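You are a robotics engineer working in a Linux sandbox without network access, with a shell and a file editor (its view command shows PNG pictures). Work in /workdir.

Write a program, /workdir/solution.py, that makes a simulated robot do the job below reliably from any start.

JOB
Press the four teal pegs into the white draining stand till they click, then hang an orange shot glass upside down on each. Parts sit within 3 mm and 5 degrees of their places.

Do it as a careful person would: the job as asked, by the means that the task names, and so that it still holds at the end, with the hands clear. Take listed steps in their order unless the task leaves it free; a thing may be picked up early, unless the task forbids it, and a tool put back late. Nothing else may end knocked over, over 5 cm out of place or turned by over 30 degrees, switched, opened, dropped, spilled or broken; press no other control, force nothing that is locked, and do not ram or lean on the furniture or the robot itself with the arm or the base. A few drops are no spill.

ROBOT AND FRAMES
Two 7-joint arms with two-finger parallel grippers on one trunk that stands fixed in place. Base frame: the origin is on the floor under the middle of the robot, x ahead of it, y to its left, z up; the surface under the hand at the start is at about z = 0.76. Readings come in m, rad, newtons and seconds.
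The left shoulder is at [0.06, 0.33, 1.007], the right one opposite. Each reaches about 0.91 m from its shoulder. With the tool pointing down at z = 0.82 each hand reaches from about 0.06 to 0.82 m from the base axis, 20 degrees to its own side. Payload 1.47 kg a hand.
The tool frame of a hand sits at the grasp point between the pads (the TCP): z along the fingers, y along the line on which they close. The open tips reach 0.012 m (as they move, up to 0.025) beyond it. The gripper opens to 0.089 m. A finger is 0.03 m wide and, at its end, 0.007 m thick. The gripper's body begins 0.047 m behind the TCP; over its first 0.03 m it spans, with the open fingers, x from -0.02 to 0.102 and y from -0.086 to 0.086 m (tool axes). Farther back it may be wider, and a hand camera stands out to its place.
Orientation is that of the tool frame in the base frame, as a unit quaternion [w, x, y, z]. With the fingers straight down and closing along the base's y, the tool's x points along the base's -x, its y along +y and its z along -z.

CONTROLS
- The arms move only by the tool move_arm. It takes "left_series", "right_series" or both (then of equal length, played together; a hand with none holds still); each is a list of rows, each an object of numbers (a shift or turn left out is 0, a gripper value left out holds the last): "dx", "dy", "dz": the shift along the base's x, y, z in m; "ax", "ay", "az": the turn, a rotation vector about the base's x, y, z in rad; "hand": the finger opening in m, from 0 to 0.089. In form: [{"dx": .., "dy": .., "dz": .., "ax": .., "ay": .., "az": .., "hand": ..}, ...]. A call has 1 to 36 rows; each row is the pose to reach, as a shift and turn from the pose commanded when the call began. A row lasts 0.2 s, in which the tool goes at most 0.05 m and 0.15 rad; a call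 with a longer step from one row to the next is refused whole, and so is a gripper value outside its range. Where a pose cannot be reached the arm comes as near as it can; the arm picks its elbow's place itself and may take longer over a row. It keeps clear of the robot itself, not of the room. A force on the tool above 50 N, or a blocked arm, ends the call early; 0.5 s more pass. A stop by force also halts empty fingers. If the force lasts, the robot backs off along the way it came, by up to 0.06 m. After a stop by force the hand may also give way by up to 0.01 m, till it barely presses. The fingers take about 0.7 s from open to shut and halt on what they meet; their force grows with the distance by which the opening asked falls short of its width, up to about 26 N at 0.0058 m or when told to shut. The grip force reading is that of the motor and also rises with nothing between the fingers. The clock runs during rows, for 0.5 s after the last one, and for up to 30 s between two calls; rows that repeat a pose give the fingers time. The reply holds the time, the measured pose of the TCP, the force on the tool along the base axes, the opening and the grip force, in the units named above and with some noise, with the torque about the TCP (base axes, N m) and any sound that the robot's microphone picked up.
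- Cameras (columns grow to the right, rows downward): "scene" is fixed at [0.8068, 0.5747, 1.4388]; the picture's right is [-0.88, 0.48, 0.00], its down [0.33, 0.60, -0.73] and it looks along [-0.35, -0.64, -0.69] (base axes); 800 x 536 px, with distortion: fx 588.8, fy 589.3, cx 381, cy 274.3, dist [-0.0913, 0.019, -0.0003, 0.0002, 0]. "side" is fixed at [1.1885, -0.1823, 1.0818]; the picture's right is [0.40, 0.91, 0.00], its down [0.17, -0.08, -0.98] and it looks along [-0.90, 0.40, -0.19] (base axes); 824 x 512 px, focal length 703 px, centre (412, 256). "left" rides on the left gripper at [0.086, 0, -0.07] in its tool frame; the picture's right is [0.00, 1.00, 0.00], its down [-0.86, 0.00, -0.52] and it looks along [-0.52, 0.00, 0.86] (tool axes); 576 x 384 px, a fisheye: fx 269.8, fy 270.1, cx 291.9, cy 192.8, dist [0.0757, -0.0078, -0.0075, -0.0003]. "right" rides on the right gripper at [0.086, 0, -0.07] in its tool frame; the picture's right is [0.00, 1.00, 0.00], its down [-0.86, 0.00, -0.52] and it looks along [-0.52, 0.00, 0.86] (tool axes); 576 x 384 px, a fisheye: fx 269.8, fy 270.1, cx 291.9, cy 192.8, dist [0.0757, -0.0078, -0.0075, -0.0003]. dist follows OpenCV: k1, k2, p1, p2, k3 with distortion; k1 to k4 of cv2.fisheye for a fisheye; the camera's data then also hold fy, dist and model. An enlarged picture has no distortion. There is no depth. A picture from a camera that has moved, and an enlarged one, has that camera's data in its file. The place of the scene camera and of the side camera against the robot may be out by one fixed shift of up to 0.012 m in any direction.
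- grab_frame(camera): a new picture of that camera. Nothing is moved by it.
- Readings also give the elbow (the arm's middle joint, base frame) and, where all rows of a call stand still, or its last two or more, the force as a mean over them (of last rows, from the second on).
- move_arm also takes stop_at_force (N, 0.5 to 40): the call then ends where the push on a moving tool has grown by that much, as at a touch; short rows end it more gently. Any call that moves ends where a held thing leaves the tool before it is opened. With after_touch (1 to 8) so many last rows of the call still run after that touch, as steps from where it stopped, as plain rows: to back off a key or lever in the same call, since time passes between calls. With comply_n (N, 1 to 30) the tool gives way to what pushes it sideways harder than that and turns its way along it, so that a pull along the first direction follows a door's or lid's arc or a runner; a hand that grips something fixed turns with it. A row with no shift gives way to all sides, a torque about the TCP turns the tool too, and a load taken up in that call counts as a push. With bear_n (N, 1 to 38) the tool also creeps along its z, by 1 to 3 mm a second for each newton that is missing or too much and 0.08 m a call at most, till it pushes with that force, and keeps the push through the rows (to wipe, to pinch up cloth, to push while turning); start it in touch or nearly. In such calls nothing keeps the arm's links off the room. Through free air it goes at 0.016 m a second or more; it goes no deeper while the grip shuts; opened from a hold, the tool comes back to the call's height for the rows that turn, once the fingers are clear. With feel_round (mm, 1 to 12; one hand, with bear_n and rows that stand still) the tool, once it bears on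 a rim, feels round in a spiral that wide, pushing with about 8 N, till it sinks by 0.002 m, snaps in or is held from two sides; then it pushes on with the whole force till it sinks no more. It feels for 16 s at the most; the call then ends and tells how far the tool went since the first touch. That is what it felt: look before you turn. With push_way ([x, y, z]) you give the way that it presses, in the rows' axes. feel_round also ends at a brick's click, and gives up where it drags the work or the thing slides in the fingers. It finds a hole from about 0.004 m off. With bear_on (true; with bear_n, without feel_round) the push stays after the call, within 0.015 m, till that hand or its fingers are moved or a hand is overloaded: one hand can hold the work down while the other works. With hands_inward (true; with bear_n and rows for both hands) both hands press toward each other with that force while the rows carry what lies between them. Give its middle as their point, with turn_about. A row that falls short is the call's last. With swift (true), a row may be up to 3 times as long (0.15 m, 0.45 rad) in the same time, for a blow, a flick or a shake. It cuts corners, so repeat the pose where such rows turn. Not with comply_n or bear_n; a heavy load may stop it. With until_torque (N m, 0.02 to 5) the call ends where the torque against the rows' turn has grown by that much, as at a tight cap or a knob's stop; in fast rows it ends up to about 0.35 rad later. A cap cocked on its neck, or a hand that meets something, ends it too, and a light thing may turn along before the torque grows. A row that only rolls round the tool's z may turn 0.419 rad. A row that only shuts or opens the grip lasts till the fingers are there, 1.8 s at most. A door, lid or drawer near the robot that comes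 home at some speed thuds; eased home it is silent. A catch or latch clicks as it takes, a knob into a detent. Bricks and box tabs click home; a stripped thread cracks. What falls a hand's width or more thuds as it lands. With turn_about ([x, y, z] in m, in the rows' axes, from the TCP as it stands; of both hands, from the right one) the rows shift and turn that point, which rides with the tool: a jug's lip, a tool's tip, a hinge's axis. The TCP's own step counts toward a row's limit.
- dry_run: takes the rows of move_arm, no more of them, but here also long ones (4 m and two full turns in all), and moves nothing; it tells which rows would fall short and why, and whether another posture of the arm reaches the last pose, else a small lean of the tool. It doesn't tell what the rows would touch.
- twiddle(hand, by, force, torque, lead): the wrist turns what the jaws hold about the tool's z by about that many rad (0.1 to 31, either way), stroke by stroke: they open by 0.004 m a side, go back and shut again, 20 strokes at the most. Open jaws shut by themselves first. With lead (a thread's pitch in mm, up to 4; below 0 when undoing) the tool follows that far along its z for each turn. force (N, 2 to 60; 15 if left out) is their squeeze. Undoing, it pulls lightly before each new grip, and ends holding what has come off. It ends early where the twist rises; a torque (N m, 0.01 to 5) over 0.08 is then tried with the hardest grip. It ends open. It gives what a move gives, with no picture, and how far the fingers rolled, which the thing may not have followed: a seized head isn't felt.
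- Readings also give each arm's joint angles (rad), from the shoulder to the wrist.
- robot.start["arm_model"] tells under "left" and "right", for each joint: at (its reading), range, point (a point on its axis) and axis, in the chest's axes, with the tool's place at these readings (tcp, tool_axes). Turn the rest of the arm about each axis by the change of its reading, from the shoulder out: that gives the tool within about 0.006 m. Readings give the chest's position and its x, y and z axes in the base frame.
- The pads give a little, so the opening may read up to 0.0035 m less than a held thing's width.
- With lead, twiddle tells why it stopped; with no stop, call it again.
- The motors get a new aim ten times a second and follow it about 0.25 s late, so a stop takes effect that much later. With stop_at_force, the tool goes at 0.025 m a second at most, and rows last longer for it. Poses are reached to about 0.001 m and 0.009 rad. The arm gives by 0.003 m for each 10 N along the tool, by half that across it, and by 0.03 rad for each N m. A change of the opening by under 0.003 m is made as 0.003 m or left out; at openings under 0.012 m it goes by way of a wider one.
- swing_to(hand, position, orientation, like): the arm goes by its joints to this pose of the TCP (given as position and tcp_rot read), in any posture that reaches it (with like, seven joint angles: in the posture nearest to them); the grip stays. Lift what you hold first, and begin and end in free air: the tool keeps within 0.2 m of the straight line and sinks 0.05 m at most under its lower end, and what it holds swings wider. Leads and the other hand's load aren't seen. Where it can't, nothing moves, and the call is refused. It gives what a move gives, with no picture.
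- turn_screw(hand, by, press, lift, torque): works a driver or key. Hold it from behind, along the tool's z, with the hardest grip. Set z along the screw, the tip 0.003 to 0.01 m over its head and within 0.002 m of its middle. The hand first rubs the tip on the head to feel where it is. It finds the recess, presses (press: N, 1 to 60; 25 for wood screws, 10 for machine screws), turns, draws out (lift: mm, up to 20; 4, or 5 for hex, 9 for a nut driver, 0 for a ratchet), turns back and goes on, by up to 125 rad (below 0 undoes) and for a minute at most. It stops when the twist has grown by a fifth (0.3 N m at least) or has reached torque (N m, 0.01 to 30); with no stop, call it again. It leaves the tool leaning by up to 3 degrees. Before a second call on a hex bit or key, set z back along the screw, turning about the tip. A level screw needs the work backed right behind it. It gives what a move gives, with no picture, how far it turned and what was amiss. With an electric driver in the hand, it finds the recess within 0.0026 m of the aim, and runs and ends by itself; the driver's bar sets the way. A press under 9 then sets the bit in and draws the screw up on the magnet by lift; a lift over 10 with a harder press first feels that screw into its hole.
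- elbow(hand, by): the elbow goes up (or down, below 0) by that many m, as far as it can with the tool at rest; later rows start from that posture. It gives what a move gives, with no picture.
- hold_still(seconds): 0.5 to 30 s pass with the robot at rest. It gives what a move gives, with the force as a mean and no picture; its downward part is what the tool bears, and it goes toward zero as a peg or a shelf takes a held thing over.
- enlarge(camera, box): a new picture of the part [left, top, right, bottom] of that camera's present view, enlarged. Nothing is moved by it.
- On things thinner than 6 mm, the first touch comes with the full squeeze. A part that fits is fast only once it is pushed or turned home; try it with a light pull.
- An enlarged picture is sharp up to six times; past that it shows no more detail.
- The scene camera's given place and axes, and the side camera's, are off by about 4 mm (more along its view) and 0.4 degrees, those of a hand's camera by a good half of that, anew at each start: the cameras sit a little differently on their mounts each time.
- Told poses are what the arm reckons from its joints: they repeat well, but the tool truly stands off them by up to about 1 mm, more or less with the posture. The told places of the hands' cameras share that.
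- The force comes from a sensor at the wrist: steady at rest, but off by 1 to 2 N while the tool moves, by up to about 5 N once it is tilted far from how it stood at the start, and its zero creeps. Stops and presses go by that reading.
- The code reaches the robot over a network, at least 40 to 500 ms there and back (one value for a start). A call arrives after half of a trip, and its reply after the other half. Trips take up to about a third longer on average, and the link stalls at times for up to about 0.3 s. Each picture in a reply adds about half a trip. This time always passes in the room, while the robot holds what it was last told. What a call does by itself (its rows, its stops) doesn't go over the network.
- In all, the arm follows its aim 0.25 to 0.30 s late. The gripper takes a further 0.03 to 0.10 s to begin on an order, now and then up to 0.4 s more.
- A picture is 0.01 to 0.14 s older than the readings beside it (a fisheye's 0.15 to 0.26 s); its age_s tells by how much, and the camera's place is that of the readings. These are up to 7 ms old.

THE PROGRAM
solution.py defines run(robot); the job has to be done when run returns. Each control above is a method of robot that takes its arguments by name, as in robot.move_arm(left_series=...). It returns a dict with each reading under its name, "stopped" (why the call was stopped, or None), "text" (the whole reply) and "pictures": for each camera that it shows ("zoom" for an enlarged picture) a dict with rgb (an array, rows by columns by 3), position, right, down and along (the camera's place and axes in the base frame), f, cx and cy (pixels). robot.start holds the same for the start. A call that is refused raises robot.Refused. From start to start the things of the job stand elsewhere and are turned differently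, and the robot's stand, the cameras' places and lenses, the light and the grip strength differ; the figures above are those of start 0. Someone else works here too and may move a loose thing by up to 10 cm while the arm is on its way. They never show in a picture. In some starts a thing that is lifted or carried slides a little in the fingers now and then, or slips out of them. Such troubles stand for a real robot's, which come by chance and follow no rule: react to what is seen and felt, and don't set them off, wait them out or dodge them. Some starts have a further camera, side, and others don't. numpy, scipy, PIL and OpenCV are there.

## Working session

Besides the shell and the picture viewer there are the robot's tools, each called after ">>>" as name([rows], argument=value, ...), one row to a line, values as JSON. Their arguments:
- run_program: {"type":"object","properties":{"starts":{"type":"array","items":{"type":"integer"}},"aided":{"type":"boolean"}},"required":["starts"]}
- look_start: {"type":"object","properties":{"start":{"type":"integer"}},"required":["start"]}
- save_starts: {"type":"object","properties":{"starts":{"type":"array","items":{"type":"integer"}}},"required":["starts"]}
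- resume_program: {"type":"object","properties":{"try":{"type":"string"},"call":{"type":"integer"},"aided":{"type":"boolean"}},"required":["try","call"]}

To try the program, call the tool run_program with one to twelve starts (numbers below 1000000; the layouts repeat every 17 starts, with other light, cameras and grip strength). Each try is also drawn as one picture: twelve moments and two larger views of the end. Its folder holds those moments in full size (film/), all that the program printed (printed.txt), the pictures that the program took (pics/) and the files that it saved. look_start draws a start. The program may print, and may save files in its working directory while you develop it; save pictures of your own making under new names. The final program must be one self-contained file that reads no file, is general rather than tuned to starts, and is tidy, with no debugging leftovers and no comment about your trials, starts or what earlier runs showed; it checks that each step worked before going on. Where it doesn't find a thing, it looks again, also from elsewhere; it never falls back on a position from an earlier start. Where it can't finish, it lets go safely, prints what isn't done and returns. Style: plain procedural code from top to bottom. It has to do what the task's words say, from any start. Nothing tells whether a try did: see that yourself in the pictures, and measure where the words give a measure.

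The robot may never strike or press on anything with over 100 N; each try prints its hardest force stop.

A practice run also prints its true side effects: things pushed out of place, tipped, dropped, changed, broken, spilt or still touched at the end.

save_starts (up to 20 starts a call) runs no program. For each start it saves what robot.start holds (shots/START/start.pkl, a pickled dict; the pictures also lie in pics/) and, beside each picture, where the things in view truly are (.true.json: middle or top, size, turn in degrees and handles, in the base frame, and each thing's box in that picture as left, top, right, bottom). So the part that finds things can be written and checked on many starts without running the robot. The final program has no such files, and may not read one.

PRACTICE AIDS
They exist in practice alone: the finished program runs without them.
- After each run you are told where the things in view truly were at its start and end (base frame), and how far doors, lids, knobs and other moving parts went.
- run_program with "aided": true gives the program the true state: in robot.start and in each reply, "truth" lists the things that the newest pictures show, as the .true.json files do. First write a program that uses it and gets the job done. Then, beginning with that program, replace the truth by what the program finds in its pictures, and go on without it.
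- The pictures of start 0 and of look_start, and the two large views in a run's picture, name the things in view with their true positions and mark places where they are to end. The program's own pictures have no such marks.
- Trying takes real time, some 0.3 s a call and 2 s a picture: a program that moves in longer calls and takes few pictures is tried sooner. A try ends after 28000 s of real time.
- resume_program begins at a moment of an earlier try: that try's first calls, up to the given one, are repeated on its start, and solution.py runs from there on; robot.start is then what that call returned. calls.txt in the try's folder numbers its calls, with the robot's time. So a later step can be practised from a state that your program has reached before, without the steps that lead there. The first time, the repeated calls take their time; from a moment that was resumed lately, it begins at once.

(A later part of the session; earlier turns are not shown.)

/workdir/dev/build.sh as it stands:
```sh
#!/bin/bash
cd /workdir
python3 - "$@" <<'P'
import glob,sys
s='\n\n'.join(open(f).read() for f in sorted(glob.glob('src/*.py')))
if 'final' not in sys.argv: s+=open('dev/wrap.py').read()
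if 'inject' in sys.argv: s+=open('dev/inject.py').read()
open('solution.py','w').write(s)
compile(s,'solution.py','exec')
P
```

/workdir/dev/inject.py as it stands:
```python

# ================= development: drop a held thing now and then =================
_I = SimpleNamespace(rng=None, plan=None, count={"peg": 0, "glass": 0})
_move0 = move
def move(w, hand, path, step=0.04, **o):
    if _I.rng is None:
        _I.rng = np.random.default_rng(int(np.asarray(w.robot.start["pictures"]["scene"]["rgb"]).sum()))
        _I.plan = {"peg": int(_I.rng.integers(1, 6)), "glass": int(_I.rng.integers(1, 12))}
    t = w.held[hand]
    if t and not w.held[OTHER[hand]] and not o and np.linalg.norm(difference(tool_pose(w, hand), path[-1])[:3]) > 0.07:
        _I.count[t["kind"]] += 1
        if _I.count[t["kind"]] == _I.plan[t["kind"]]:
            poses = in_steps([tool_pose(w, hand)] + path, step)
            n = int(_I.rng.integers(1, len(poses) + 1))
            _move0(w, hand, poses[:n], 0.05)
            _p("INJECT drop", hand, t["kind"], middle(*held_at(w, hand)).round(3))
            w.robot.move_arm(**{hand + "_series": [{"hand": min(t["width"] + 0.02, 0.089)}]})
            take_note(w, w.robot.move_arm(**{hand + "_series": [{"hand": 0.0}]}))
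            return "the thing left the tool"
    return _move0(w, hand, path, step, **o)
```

>>> run_program(starts=[85,90], aided=true)

```text
start 85: the program ran to its end; ended at 333 s after 192 calls; force stops 0; side effects: none; picture: runs/019_start85/film.png
truly, at the start (base frame, m): orange shot glass middle [0.482, 0.243, 0.781], turned 80.0 degrees; orange shot glass middle [0.503, 0.169, 0.781], turned -94.0 degrees; orange shot glass middle [0.595, 0.042, 0.801], turned -90.0 degrees; orange shot glass middle [0.595, -0.034, 0.801], turned -90.0 degrees; teal peg middle [0.692, 0.24, 0.777], turned 41.0 degrees; teal peg middle [0.669, 0.118, 0.811], turned -90.0 degrees; teal peg middle [0.669, 0.042, 0.811], turned -90.0 degrees; teal peg middle [0.669, -0.034, 0.811], turned -90.0 degrees; kitchen scale tare button middle [0.594, 0.445, 0.779], slid to -0.0 (shut 0.0, open 0.002)
truly, at the end (base frame, m): orange shot glass middle [0.482, 0.243, 0.781], turned 80.0 degrees; orange shot glass middle [0.503, 0.169, 0.781], turned -94.0 degrees; orange shot glass middle [0.595, 0.042, 0.801], turned -90.0 degrees; orange shot glass middle [0.595, -0.034, 0.801], turned -90.0 degrees; teal peg middle [0.692, 0.24, 0.777], turned 41.0 degrees; teal peg middle [0.669, 0.118, 0.811], turned -90.0 degrees; teal peg middle [0.669, 0.042, 0.811], turned -90.0 degrees; teal peg middle [0.669, -0.034, 0.811], turned -90.0 degrees; kitchen scale tare button middle [0.594, 0.445, 0.779], slid to -0.0 (shut 0.0, open 0.002); round tray middle [0.71, -0.38, 0.772], turned -90.0 degrees; kitchen scale middle [0.68, 0.5, 0.769], turned -90.0 degrees
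truly, parts that move: kitchen scale tare button slides from 0 (shut) to 2 (open) mm: -0 at the start, -0 to -0 on the way, -0 at the end; spare carton front wall turns from 0 (shut) to 90 (open) degrees: -0 at the start, -0 to -0 on the way, -0 at the end; spare carton top flap turns from 0 (shut) to 100 (open) degrees: -0 at the start, -0 to -0 on the way, -0 at the end; spare carton lid turns from 0 (shut) to 100 (open) degrees: -0 at the start, -0 to -0 on the way, -0 at the end
Not done: socket 1 has no peg pressed home; socket 2 has no peg pressed home; socket 3 has no peg pressed home; socket 4 has no peg pressed home; socket 1 has no glass; socket 2 has no glass; socket 3 has no glass; socket 4 has no glass.

start 90: the program ran to its end; ended at 284 s after 192 calls; force stops 0; side effects: none; picture: runs/019_start90/film.png
truly, at the start (base frame, m): orange shot glass middle [0.507, 0.171, 0.801], turned 153.0 degrees; orange shot glass middle [0.524, 0.085, 0.801], turned -169.0 degrees; orange shot glass middle [0.545, -0.008, 0.801], turned -90.0 degrees; orange shot glass middle [0.545, -0.084, 0.801], turned -90.0 degrees; teal peg middle [0.617, 0.175, 0.781], turned 170.0 degrees; teal peg middle [0.619, 0.068, 0.811], turned -90.0 degrees; teal peg middle [0.619, -0.008, 0.811], turned -90.0 degrees; teal peg middle [0.619, -0.084, 0.811], turned -90.0 degrees; grey work board middle [0.64, 0.03, 0.771], turned -90.0 degrees; white draining stand middle [0.715, 0.03, 0.779], turned -90.0 degrees; kitchen scale tare button middle [0.544, 0.395, 0.779], slid to -0.0 (shut 0.0, open 0.002)
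truly, at the end (base frame, m): orange shot glass middle [0.507, 0.171, 0.801], turned 153.0 degrees; orange shot glass middle [0.524, 0.085, 0.801], turned -169.0 degrees; orange shot glass middle [0.545, -0.008, 0.801], turned -90.0 degrees; orange shot glass middle [0.545, -0.084, 0.801], turned -90.0 degrees; teal peg middle [0.617, 0.175, 0.781], turned 170.0 degrees; teal peg middle [0.619, 0.068, 0.811], turned -90.0 degrees; teal peg middle [0.619, -0.008, 0.811], turned -90.0 degrees; teal peg middle [0.619, -0.084, 0.811], turned -90.0 degrees; kitchen scale tare button middle [0.544, 0.395, 0.779], slid to -0.0 (shut 0.0, open 0.002); kitchen scale middle [0.63, 0.45, 0.769], turned -90.0 degrees; round tray middle [0.66, -0.43, 0.772], turned -90.0 degrees
truly, parts that move: kitchen scale tare button slides from 0 (shut) to 2 (open) mm: -0 at the start, -0 to -0 on the way, -0 at the end; spare carton top flap turns from 0 (shut) to 100 (open) degrees: -0 at the start, -0 to -0 on the way, -0 at the end; spare carton front wall turns from 0 (shut) to 90 (open) degrees: -0 at the start, -0 to -0 on the way, -0 at the end; spare carton lid turns from 0 (shut) to 100 (open) degrees: -0 at the start, -0 to -0 on the way, -0 at the end
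Not done: socket 1 has no peg pressed home; socket 2 has no peg pressed home; socket 3 has no peg pressed home; socket 4 has no peg pressed home; socket 1 has no glass; socket 2 has no glass; socket 3 has no glass; socket 4 has no glass.
```

```bash
cd /workdir && dev/build.sh final && cp solution.py dev/final_b.py && for d in runs/019_*; do grep -v "^ *[0-9.]* \{6\}" $d/log.txt | cut -c1-150; python3 -c "
import pickle;print(len(pickle.load(open('$d/views.pkl','rb'))),'views')"; done; awk 'length>120' solution.py; grep -nE "truth|open\(|pickle|_D\b|TODO" solution.py
```

```text
   0.0 SURVEY #0 []
  28.0    flat stand [0.765  0.0739] 0.53
  72.2    flat stand [0.7673 0.0782] 0.50
  72.2    flat board [0.6915 0.0778] 0.68
 142.6    flat stand [0.7667 0.0779] 0.53
 142.6    flat board [0.6913 0.0778] 0.64
 142.6    flat stand [0.7651 0.0793] 0.78
 142.6    flat board [0.69   0.0796] 0.80
 142.6    peg scores [0.47, 0.66, 0.66, 0.68]
 142.6    glass scores {(0.6, -0.03): 0.47, (0.48, 0.24): 0.52, (0.5, 0.17): 0.53, (0.6, 0.04): 0.78, (0.59, -0.03): 0.71, (0.59, -0.04): 0.71}
 142.6 STOCK True stand [0.7651 0.0793] err[ 0.1 -0.7  0. ] yaw-90.0 cam [ 0.4  0.5  2.8 -1.4 -2.4  3.3] [-1.1  0.5 -2.8  0.1 -3.5 -5. ] clicked set()
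 142.6 SURVEY #96 []
 190.4    flat stand [0.7649 0.0792] 0.79
 234.3    flat stand [0.765  0.0793] 0.77
 234.3    flat board [0.69   0.0795] 0.80
 304.4    flat stand [0.7652 0.0793] 0.78
 304.4    flat board [0.6901 0.0795] 0.81
 304.4    peg scores [0.68, 0.67, 0.48, 0.66]
 304.4    glass scores {(0.6, -0.03): 0.46, (0.48, 0.24): 0.51, (0.5, 0.17): 0.53, (0.6, 0.04): 0.78, (0.59, -0.03): 0.71}
 304.4 STOCK True stand [0.7652 0.0793] err[ 0.2 -0.7  0. ] yaw-90.0 cam [ 0.4  0.5  2.8 -1.4 -2.4  3.3] [-1.1  0.5 -2.8  0.1 -3.5 -5. ] clicked set()
 332.3 END real 331 cpu 62 mem 379
96 views
   0.0 SURVEY #0 []
  25.3    flat stand [0.7156 0.0314] 0.64
  61.0    flat stand [0.716  0.0311] 0.58
  61.0    flat board [0.6402 0.0314] 0.67
 119.5    flat stand [0.7167 0.031 ] 0.53
 119.5    flat board [0.6407 0.0312] 0.60
 119.5    flat stand [0.7148 0.0294] 0.76
 119.5    flat board [0.6398 0.0296] 0.77
 119.5    peg scores [0.48, 0.63, 0.65, 0.62]
 119.5    glass scores {(0.51, 0.17): 0.68, (0.55, -0.09): 0.47, (0.52, 0.08): 0.71, (0.55, -0.01): 0.59, (0.54, -0.08): 0.71, (0.54, -0.01): 0.76}
 119.5 STOCK True stand [0.7148 0.0294] err[-0.2 -0.6  0. ] yaw-90.0 cam [ 2.7  0.9  4.2 -0.6 -1.  -0.4] [ 2.1 -1.1  2.7  2.5  1.  -3.6] clicked set()
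 119.5 SURVEY #96 []
 163.4    flat stand [0.7147 0.0294] 0.77
 199.3    flat stand [0.7147 0.0295] 0.76
 199.3    flat board [0.6398 0.0296] 0.78
 258.2    flat stand [0.7147 0.0295] 0.76
 258.2    flat board [0.6398 0.0297] 0.77
 258.2    peg scores [0.47, 0.62, 0.65, 0.62]
 258.2    glass scores {(0.55, -0.09): 0.46, (0.51, 0.17): 0.66, (0.52, 0.08): 0.72, (0.55, -0.01): 0.6, (0.54, -0.08): 0.71, (0.54, -0.09): 0.71, (0.
 258.2 STOCK True stand [0.7147 0.0295] err[-0.3 -0.5  0. ] yaw-90.0 cam [ 2.7  0.9  4.2 -0.6 -1.  -0.4] [ 2.1 -1.1  2.7  2.5  1.  -3.6] clicked set()
 284.3 END real 303 cpu 61 mem 390
96 views
```

```bash
cd /workdir && cmp solution.py dev/final_b.py && diff dev/final_a.py solution.py
```

```text
759c759
< # The first is in the base frame, the others are counted from the stand.
---
> # The overviews are in the base frame, the others are counted from the stand.
760a761
> WIDER_OVERVIEW = [(0.44, 0.12, 0.4, 0), (0.56, 0.36, 0.4, 0), (0.68, 0.14, 0.38, -20)]
764c765
< LEAST_MATCH = 0.3
---
> LEAST_MATCH, FAINT_STAND, CLEAR_STAND = 0.3, 0.2, 0.35
810a812,815
> def likeliest_stand(views):
>     return find_flat(views, "stand", SOCKET_TOP, range(-90, 90, 3))
> 
> 
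812,813c817,818
<     stand, score = find_flat(views, "stand", SOCKET_TOP, range(-90, 90, 3))
<     if score < 0.2:
---
>     stand, score = likeliest_stand(views)
>     if score < FAINT_STAND:
871c876
<     """Look the table over with both hands' cameras, from farther out as well if something is missing."""
---
>     """Look the table over with both hands' cameras, from more places if something is unclear or missing."""
872a878,879
>     if likeliest_stand(views)[1] < CLEAR_STAND:
>         views += look_round(w, WIDER_OVERVIEW, (0, 0))
```

>>> run_program(starts=[2040,2042,2043,2049,2051,2052,2053,2054,2056], aided=false)

```text
start 2040: the program ran to its end; ended at 825 s after 506 calls; force stops 0; side effects: none; picture: runs/020_start2040/film.png
truly, at the start (base frame, m): orange shot glass middle [0.482, 0.243, 0.781], turned 80.0 degrees; orange shot glass middle [0.503, 0.169, 0.781], turned -94.0 degrees; orange shot glass middle [0.595, 0.042, 0.801], turned -90.0 degrees; orange shot glass middle [0.595, -0.034, 0.801], turned -90.0 degrees; teal peg middle [0.692, 0.24, 0.777], turned 41.0 degrees; teal peg middle [0.669, 0.118, 0.811], turned -90.0 degrees; teal peg middle [0.669, 0.042, 0.811], turned -90.0 degrees; teal peg middle [0.669, -0.034, 0.811], turned -90.0 degrees; kitchen scale tare button middle [0.594, 0.445, 0.779], slid to -0.0 (shut 0.0, open 0.002); grey work board middle [0.69, 0.08, 0.771], turned -90.0 degrees; kitchen scale middle [0.68, 0.5, 0.769], turned -90.0 degrees; white draining stand middle [0.765, 0.08, 0.779], turned -90.0 degrees
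truly, at the end (base frame, m): orange shot glass middle [0.765, -0.035, 0.835], turned 64.0 degrees; orange shot glass middle [0.765, 0.042, 0.835], turned -132.0 degrees; orange shot glass middle [0.765, 0.118, 0.835], turned 90.0 degrees; orange shot glass middle [0.765, 0.193, 0.835], turned 80.0 degrees; teal peg middle [0.766, 0.042, 0.819], turned 129.0 degrees; teal peg middle [0.766, 0.118, 0.819], turned -92.0 degrees; teal peg middle [0.766, 0.194, 0.819], turned -71.0 degrees; teal peg middle [0.765, -0.034, 0.819], turned -90.0 degrees; kitchen scale tare button middle [0.594, 0.445, 0.779], slid to -0.0 (shut 0.0, open 0.002); round tray middle [0.71, -0.38, 0.772], turned -90.0 degrees; kitchen scale middle [0.68, 0.5, 0.769], turned -90.0 degrees
truly, parts that move: kitchen scale tare button slides from 0 (shut) to 2 (open) mm: -0 at the start, -0 to -0 on the way, -0 at the end; spare carton front wall turns from 0 (shut) to 90 (open) degrees: -0 at the start, -0 to -0 on the way, -0 at the end; spare carton top flap turns from 0 (shut) to 100 (open) degrees: -0 at the start, -0 to -0 on the way, -0 at the end; spare carton lid turns from 0 (shut) to 100 (open) degrees: -0 at the start, -0 to -0 on the way, -0 at the end; ink pad lid turns from 0 (shut) to 180 (open) degrees: 180 at the start, 180 to 180 on the way, 180 at the end
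All four pegs are home and bear their glasses.

start 2042: the program ran to its end; ended at 832 s after 499 calls; force stops 0; side effects: none; picture: runs/020_start2042/film.png
truly, at the start (base frame, m): orange shot glass middle [0.606, 0.209, 0.781], turned -178.0 degrees; orange shot glass middle [0.566, 0.027, 0.801], turned 131.0 degrees; orange shot glass middle [0.595, -0.058, 0.801], turned -90.0 degrees; orange shot glass middle [0.595, -0.134, 0.801], turned -90.0 degrees; teal peg middle [0.682, 0.2, 0.772], turned 117.0 degrees; teal peg middle [0.669, 0.018, 0.811], turned -90.0 degrees; teal peg middle [0.669, -0.058, 0.811], turned -90.0 degrees; teal peg middle [0.669, -0.134, 0.811], turned -90.0 degrees; kitchen scale tare button middle [0.594, 0.345, 0.779], slid to -0.0 (shut 0.0, open 0.002); grey work board middle [0.69, -0.02, 0.771], turned -90.0 degrees; white draining stand middle [0.765, -0.02, 0.779], turned -90.0 degrees; kitchen scale middle [0.68, 0.4, 0.769], turned -90.0 degrees
truly, at the end (base frame, m): orange shot glass middle [0.765, -0.135, 0.835], turned 155.0 degrees; orange shot glass middle [0.765, 0.018, 0.835], turned -161.0 degrees; orange shot glass middle [0.766, -0.058, 0.835], turned 110.0 degrees; orange shot glass middle [0.765, 0.094, 0.835], turned 10.0 degrees; teal peg middle [0.765, -0.134, 0.819], turned 152.0 degrees; teal peg middle [0.765, 0.018, 0.819], turned -90.0 degrees; teal peg middle [0.765, 0.094, 0.819], turned -60.0 degrees; teal peg middle [0.765, -0.058, 0.819], turned -78.0 degrees; kitchen scale tare button middle [0.594, 0.345, 0.779], slid to -0.0 (shut 0.0, open 0.002); kitchen scale middle [0.68, 0.4, 0.769], turned -90.0 degrees; round tray middle [0.71, -0.48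, 0.772], turned -90.0 degrees
truly, parts that move: kitchen scale tare button slides from 0 (shut) to 2 (open) mm: -0 at the start, -0 to -0 on the way, -0 at the end; spare carton front wall turns from 0 (shut) to 90 (open) degrees: -0 at the start, -0 to -0 on the way, -0 at the end; spare carton top flap turns from 0 (shut) to 100 (open) degrees: -0 at the start, -0 to -0 on the way, -0 at the end; ink pad lid turns from 0 (shut) to 180 (open) degrees: 180 at the start, 180 to 180 on the way, 180 at the end
All four pegs are home and bear their glasses.

start 2043: the program ran to its end; ended at 1044 s after 606 calls; force stops 0; side effects: none; picture: runs/020_start2043/film.png
truly, at the start (base frame, m): orange shot glass middle [0.545, 0.044, 0.801], turned -90.0 degrees; orange shot glass middle [0.545, -0.032, 0.801], turned -90.0 degrees; orange shot glass middle [0.545, -0.108, 0.801], turned -90.0 degrees; orange shot glass middle [0.545, -0.184, 0.801], turned -90.0 degrees; teal peg middle [0.664, 0.135, 0.772], turned 10.0 degrees; teal peg middle [0.65, -0.057, 0.781], turned 96.0 degrees; teal peg middle [0.619, -0.108, 0.811], turned -90.0 degrees; teal peg middle [0.619, -0.184, 0.811], turned -90.0 degrees; kitchen scale tare button middle [0.544, 0.295, 0.779], slid to -0.0 (shut 0.0, open 0.002); kitchen scale middle [0.63, 0.35, 0.769], turned -90.0 degrees; grey work board middle [0.64, -0.07, 0.771], turned -90.0 degrees; white draining stand middle [0.715, -0.07, 0.779], turned -90.0 degrees
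truly, at the end (base frame, m): orange shot glass middle [0.715, 0.044, 0.835], turned 70.0 degrees; orange shot glass middle [0.715, -0.183, 0.835], turned 100.0 degrees; orange shot glass middle [0.715, -0.107, 0.835], turned 110.0 degrees; orange shot glass middle [0.716, -0.032, 0.835], turned 10.0 degrees; teal peg middle [0.715, -0.184, 0.819], turned 110.0 degrees; teal peg middle [0.715, -0.108, 0.819], turned 129.0 degrees; teal peg middle [0.715, -0.032, 0.819], turned -78.0 degrees; teal peg middle [0.715, 0.044, 0.819], turned -70.0 degrees; kitchen scale tare button middle [0.544, 0.295, 0.779], slid to -0.0 (shut 0.0, open 0.002); kitchen scale middle [0.63, 0.35, 0.769], turned -90.0 degrees; round tray middle [0.66, -0.53, 0.772], turned -90.0 degrees; microfibre cloth middle [0.63, 0.571, 0.766], its own corners [[0.524, 0.629, 0.763], [0.525, 0.624, 0.769], [0.726, 0.637, 0.769], [0.725, 0.641, 0.763]], 52% lying open; grey work board middle [0.64, -0.07, 0.771], turned -90.0 degrees
truly, parts that move: kitchen scale tare button slides from 0 (shut) to 2 (open) mm: -0 at the start, -0 to -0 on the way, -0 at the end; spare carton front wall turns from 0 (shut) to 90 (open) degrees: -0 at the start, -0 to -0 on the way, -0 at the end; spare carton top flap turns from 0 (shut) to 100 (open) degrees: -0 at the start, -0 to -0 on the way, -0 at the end; spare carton lid turns from 0 (shut) to 100 (open) degrees: -0 at the start, -0 to -0 on the way, -0 at the end; ink pad lid turns from 0 (shut) to 180 (open) degrees: 180 at the start, 180 to 180 on the way, 180 at the end
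Setback: the right arm was stopped: stopped in row 5 (right hand): the force on the tool changed by as much as was asked; the commanded pose now lies on the row's line, as far along as the tool got.
All four pegs are home and bear their glasses.

start 2049: the program ran to its end; ended at 772 s after 522 calls; force stops 0; side effects: none; picture: runs/020_start2049/film.png
truly, at the start (base frame, m): orange shot glass middle [0.528, 0.118, 0.801], turned -54.0 degrees; orange shot glass middle [0.545, 0.018, 0.801], turned -90.0 degrees; orange shot glass middle [0.545, -0.058, 0.801], turned -90.0 degrees; orange shot glass middle [0.545, -0.134, 0.801], turned -90.0 degrees; teal peg middle [0.637, 0.133, 0.777], turned 165.0 degrees; teal peg middle [0.619, 0.018, 0.811], turned -90.0 degrees; teal peg middle [0.619, -0.058, 0.811], turned -90.0 degrees; teal peg middle [0.619, -0.134, 0.811], turned -90.0 degrees; kitchen scale tare button middle [0.544, 0.345, 0.779], slid to -0.0 (shut 0.0, open 0.002); grey work board middle [0.64, -0.02, 0.771], turned -90.0 degrees; white draining stand middle [0.715, -0.02, 0.779], turned -90.0 degrees; kitchen scale middle [0.63, 0.4, 0.769], turned -90.0 degrees
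truly, at the end (base frame, m): orange shot glass middle [0.715, -0.134, 0.835], turned -127.0 degrees; orange shot glass middle [0.716, 0.018, 0.835], turned 53.0 degrees; orange shot glass middle [0.716, 0.094, 0.835], turned -90.0 degrees; orange shot glass middle [0.716, -0.059, 0.835], turned 92.0 degrees; teal peg middle [0.716, -0.058, 0.819], turned 122.0 degrees; teal peg middle [0.716, -0.134, 0.819], turned -100.0 degrees; teal peg middle [0.716, 0.018, 0.819], turned -70.0 degrees; teal peg middle [0.716, 0.094, 0.819], turned -70.0 degrees; kitchen scale tare button middle [0.544, 0.345, 0.779], slid to -0.0 (shut 0.0, open 0.002); kitchen scale middle [0.63, 0.4, 0.769], turned -90.0 degrees; round tray middle [0.66, -0.48, 0.772], turned -90.0 degrees
truly, parts that move: kitchen scale tare button slides from 0 (shut) to 2 (open) mm: -0 at the start, -0 to -0 on the way, -0 at the end; spare carton top flap turns from 0 (shut) to 100 (open) degrees: -0 at the start, -0 to -0 on the way, -0 at the end; spare carton front wall turns from 0 (shut) to 90 (open) degrees: -0 at the start, -0 to -0 on the way, -0 at the end; ink pad lid turns from 0 (shut) to 180 (open) degrees: 180 at the start, 180 to 180 on the way, 180 at the end
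All four pegs are home and bear their glasses.

start 2051: the program ran to its end; ended at 846 s after 528 calls; force stops 0; side effects: none; picture: runs/020_start2051/film.png
truly, at the start (base frame, m): orange shot glass middle [0.595, 0.044, 0.801], turned -90.0 degrees; orange shot glass middle [0.575, -0.025, 0.801], turned -54.0 degrees; orange shot glass middle [0.595, -0.108, 0.801], turned -90.0 degrees; orange shot glass middle [0.595, -0.184, 0.801], turned -90.0 degrees; teal peg middle [0.682, 0.087, 0.777], turned 171.0 degrees; teal peg middle [0.669, -0.032, 0.811], turned -90.0 degrees; teal peg middle [0.669, -0.108, 0.811], turned -90.0 degrees; teal peg middle [0.669, -0.184, 0.811], turned -90.0 degrees; kitchen scale tare button middle [0.594, 0.295, 0.779], slid to -0.0 (shut 0.0, open 0.002)
truly, at the end (base frame, m): orange shot glass middle [0.766, 0.044, 0.835], turned 67.0 degrees; orange shot glass middle [0.765, -0.185, 0.835], turned 58.0 degrees; orange shot glass middle [0.765, -0.108, 0.835], turned 110.0 degrees; orange shot glass middle [0.765, -0.032, 0.835], turned 38.0 degrees; teal peg middle [0.765, -0.032, 0.819], turned -132.0 degrees; teal peg middle [0.766, 0.044, 0.819], turned -91.0 degrees; teal peg middle [0.765, -0.108, 0.819], turned -90.0 degrees; teal peg middle [0.765, -0.184, 0.819], turned -100.0 degrees; kitchen scale tare button middle [0.594, 0.295, 0.779], slid to -0.0 (shut 0.0, open 0.002); kitchen scale middle [0.68, 0.35, 0.769], turned -90.0 degrees
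truly, parts that move: kitchen scale tare button slides from 0 (shut) to 2 (open) mm: -0 at the start, -0 to -0 on the way, -0 at the end; spare carton front wall turns from 0 (shut) to 90 (open) degrees: -0 at the start, -0 to -0 on the way, -0 at the end; spare carton top flap turns from 0 (shut) to 100 (open) degrees: -0 at the start, -0 to -0 on the way, -0 at the end; spare carton lid turns from 0 (shut) to 100 (open) degrees: -0 at the start, -0 to -0 on the way, -0 at the end; ink pad lid turns from 0 (shut) to 180 (open) degrees: 180 at the start, 180 to 180 on the way, 180 at the end
All four pegs are home and bear their glasses.

start 2052: the program ran to its end; ended at 844 s after 516 calls; force stops 0; side effects: none; picture: runs/020_start2052/film.png
truly, at the start (base frame, m): orange shot glass middle [0.448, 0.078, 0.781], turned 82.0 degrees; orange shot glass middle [0.545, 0.018, 0.801], turned -90.0 degrees; orange shot glass middle [0.545, -0.058, 0.801], turned -90.0 degrees; orange shot glass middle [0.545, -0.134, 0.801], turned -90.0 degrees; teal peg middle [0.665, 0.062, 0.79], turned -89.0 degrees; teal peg middle [0.661, 0.194, 0.772], turned 49.0 degrees; teal peg middle [0.619, -0.058, 0.811], turned -90.0 degrees; teal peg middle [0.619, -0.134, 0.811], turned -90.0 degrees; kitchen scale tare button middle [0.544, 0.345, 0.779], slid to -0.0 (shut 0.0, open 0.002); kitchen scale middle [0.63, 0.4, 0.769], turned -90.0 degrees; spare carton top flap middle [0.825, 0.377, 0.828], turned to -0.0 degrees (shut 0.0, open 100.0); spare carton front wall middle [0.799, 0.376, 0.795], turned to -0.0 degrees (shut 0.0, open 90.0); grey work board middle [0.64, -0.02, 0.771], turned -90.0 degrees; shot glass middle [0.884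, 0.303, 0.794], turned 115.0 degrees; spare carton lid middle [0.899, 0.381, 0.83], turned to -0.0 degrees (shut 0.0, open 100.0); white draining stand middle [0.715, -0.02, 0.779], turned -90.0 degrees
truly, at the end (base frame, m): orange shot glass middle [0.716, -0.135, 0.835], turned 94.0 degrees; orange shot glass middle [0.716, 0.018, 0.835], turned 60.0 degrees; orange shot glass middle [0.715, 0.094, 0.835], turned -100.0 degrees; orange shot glass middle [0.715, -0.058, 0.835], turned 100.0 degrees; teal peg middle [0.715, -0.058, 0.819], turned -93.0 degrees; teal peg middle [0.715, -0.134, 0.819], turned 128.0 degrees; teal peg middle [0.716, 0.018, 0.819], turned -70.0 degrees; teal peg middle [0.716, 0.094, 0.819], turned -70.0 degrees; kitchen scale tare button middle [0.544, 0.345, 0.779], slid to -0.0 (shut 0.0, open 0.002); kitchen scale middle [0.63, 0.4, 0.769], turned -90.0 degrees; round tray middle [0.66, -0.48, 0.772], turned -90.0 degrees
truly, parts that move: kitchen scale tare button slides from 0 (shut) to 2 (open) mm: -0 at the start, -0 to -0 on the way, -0 at the end; spare carton top flap turns from 0 (shut) to 100 (open) degrees: -0 at the start, -0 to -0 on the way, -0 at the end; spare carton front wall turns from 0 (shut) to 90 (open) degrees: -0 at the start, -0 to -0 on the way, -0 at the end; spare carton lid turns from 0 (shut) to 100 (open) degrees: -0 at the start, -0 to -0 on the way, -0 at the end; ink pad lid turns from 0 (shut) to 180 (open) degrees: 180 at the start, 180 to 180 on the way, 180 at the end
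All four pegs are home and bear their glasses.

start 2053: the program ran to its end; ended at 858 s after 567 calls; force stops 0; side effects: none; picture: runs/020_start2053/film.png
truly, at the start (base frame, m): orange shot glass middle [0.585, 0.141, 0.801], turned 50.0 degrees; orange shot glass middle [0.447, 0.118, 0.781], turned -95.0 degrees; orange shot glass middle [0.545, 0.042, 0.801], turned -90.0 degrees; orange shot glass middle [0.545, -0.034, 0.801], turned -90.0 degrees; teal peg middle [0.611, 0.284, 0.772], turned -57.0 degrees; teal peg middle [0.661, 0.271, 0.772], turned -149.0 degrees; teal peg middle [0.619, 0.042, 0.811], turned -90.0 degrees; teal peg middle [0.619, -0.034, 0.811], turned -90.0 degrees; grey work board middle [0.64, 0.08, 0.771], turned -90.0 degrees
truly, at the end (base frame, m): orange shot glass middle [0.716, 0.193, 0.835], turned -63.0 degrees; orange shot glass middle [0.716, -0.034, 0.835], turned -136.0 degrees; orange shot glass middle [0.715, 0.117, 0.835], turned 75.0 degrees; orange shot glass middle [0.715, 0.042, 0.835], turned 110.0 degrees; teal peg middle [0.716, 0.042, 0.819], turned 153.0 degrees; teal peg middle [0.716, -0.034, 0.819], turned 133.0 degrees; teal peg middle [0.716, 0.118, 0.819], turned -80.0 degrees; teal peg middle [0.716, 0.194, 0.819], turned -59.0 degrees; kitchen scale tare button middle [0.544, 0.445, 0.779], slid to -0.0 (shut 0.0, open 0.002); round tray middle [0.66, -0.38, 0.772], turned -90.0 degrees; kitchen scale middle [0.63, 0.5, 0.769], turned -90.0 degrees; grey work board middle [0.64, 0.08, 0.771], turned -90.0 degrees
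truly, parts that move: kitchen scale tare button slides from 0 (shut) to 2 (open) mm: -0 at the start, -0 to -0 on the way, -0 at the end; spare carton front wall turns from 0 (shut) to 90 (open) degrees: -0 at the start, -0 to -0 on the way, -0 at the end; spare carton top flap turns from 0 (shut) to 100 (open) degrees: -0 at the start, -0 to -0 on the way, -0 at the end; spare carton lid turns from 0 (shut) to 100 (open) degrees: -0 at the start, -0 to -0 on the way, -0 at the end; ink pad lid turns from 0 (shut) to 180 (open) degrees: 180 at the start, 180 to 180 on the way, 180 at the end
All four pegs are home and bear their glasses.

start 2054: the program ran to its end; ended at 833 s after 538 calls; force stops 0; side effects: none; picture: runs/020_start2054/film.png
truly, at the start (base frame, m): orange shot glass middle [0.54, 0.15, 0.781], turned -169.0 degrees; orange shot glass middle [0.595, -0.032, 0.801], turned -90.0 degrees; orange shot glass middle [0.595, -0.108, 0.801], turned -90.0 degrees; orange shot glass middle [0.595, -0.184, 0.801], turned -90.0 degrees; teal peg middle [0.694, 0.124, 0.772], turned 148.0 degrees; teal peg middle [0.682, 0.076, 0.781], turned 85.0 degrees; teal peg middle [0.669, -0.108, 0.811], turned -90.0 degrees; teal peg middle [0.669, -0.184, 0.811], turned -90.0 degrees; kitchen scale tare button middle [0.594, 0.295, 0.779], slid to -0.0 (shut 0.0, open 0.002); kitchen scale middle [0.68, 0.35, 0.769], turned -90.0 degrees; grey work board middle [0.69, -0.07, 0.771], turned -90.0 degrees
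truly, at the end (base frame, m): orange shot glass middle [0.766, -0.184, 0.835], turned 126.0 degrees; orange shot glass middle [0.765, -0.032, 0.835], turned 50.0 degrees; orange shot glass middle [0.765, -0.108, 0.835], turned 106.0 degrees; orange shot glass middle [0.766, 0.045, 0.835], turned 50.0 degrees; teal peg middle [0.766, -0.184, 0.819], turned 101.0 degrees; teal peg middle [0.765, -0.032, 0.819], turned -105.0 degrees; teal peg middle [0.765, 0.044, 0.819], turned -70.0 degrees; teal peg middle [0.766, -0.108, 0.819], turned -90.0 degrees; kitchen scale tare button middle [0.594, 0.295, 0.779], slid to -0.0 (shut 0.0, open 0.002); kitchen scale middle [0.68, 0.35, 0.769], turned -90.0 degrees
truly, parts that move: kitchen scale tare button slides from 0 (shut) to 2 (open) mm: -0 at the start, -0 to -0 on the way, -0 at the end; spare carton front wall turns from 0 (shut) to 90 (open) degrees: -0 at the start, -0 to -0 on the way, -0 at the end; spare carton top flap turns from 0 (shut) to 100 (open) degrees: -0 at the start, -0 to -0 on the way, -0 at the end; spare carton lid turns from 0 (shut) to 100 (open) degrees: -0 at the start, -0 to -0 on the way, -0 at the end; ink pad lid turns from 0 (shut) to 180 (open) degrees: 180 at the start, 180 to 180 on the way, 180 at the end
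All four pegs are home and bear their glasses.

start 2056: the program ran to its end; ended at 960 s after 620 calls; force stops 0; side effects: none; picture: runs/020_start2056/film.png
truly, at the start (base frame, m): orange shot glass middle [0.535, 0.112, 0.801], turned 93.0 degrees; orange shot glass middle [0.585, 0.035, 0.801], turned -179.0 degrees; orange shot glass middle [0.545, -0.058, 0.801], turned -90.0 degrees; orange shot glass middle [0.545, -0.134, 0.801], turned -90.0 degrees; teal peg middle [0.655, 0.047, 0.781], turned -1.0 degrees; teal peg middle [0.624, 0.192, 0.772], turned 127.0 degrees; teal peg middle [0.619, -0.058, 0.811], turned -90.0 degrees; teal peg middle [0.619, -0.134, 0.811], turned -90.0 degrees; kitchen scale tare button middle [0.544, 0.345, 0.779], slid to -0.0 (shut 0.0, open 0.002); kitchen scale middle [0.63, 0.4, 0.769], turned -90.0 degrees; grey work board middle [0.64, -0.02, 0.771], turned -90.0 degrees; white draining stand middle [0.715, -0.02, 0.779], turned -90.0 degrees
truly, at the end (base frame, m): orange shot glass middle [0.716, 0.093, 0.835], turned -107.0 degrees; orange shot glass middle [0.716, 0.017, 0.835], turned 149.0 degrees; orange shot glass middle [0.716, -0.058, 0.835], turned 106.0 degrees; orange shot glass middle [0.716, -0.134, 0.835], turned 90.0 degrees; teal peg middle [0.716, -0.059, 0.819], turned 157.0 degrees; teal peg middle [0.716, -0.135, 0.819], turned 120.0 degrees; teal peg middle [0.716, 0.017, 0.819], turned -70.0 degrees; teal peg middle [0.716, 0.093, 0.819], turned -70.0 degrees; kitchen scale tare button middle [0.544, 0.345, 0.779], slid to -0.0 (shut 0.0, open 0.002); kitchen scale middle [0.63, 0.4, 0.769], turned -90.0 degrees; round tray middle [0.66, -0.48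, 0.772], turned -90.0 degrees
truly, parts that move: kitchen scale tare button slides from 0 (shut) to 2 (open) mm: -0 at the start, -0 to -0 on the way, -0 at the end; spare carton front wall turns from 0 (shut) to 90 (open) degrees: -0 at the start, -0 to -0 on the way, -0 at the end; spare carton top flap turns from 0 (shut) to 100 (open) degrees: -0 at the start, -0 to -0 on the way, -0 at the end; ink pad lid turns from 0 (shut) to 180 (open) degrees: 180 at the start, 180 to 180 on the way, 180 at the end
Setback: a glass isn't where it was.
All four pegs are home and bear their glasses.
```

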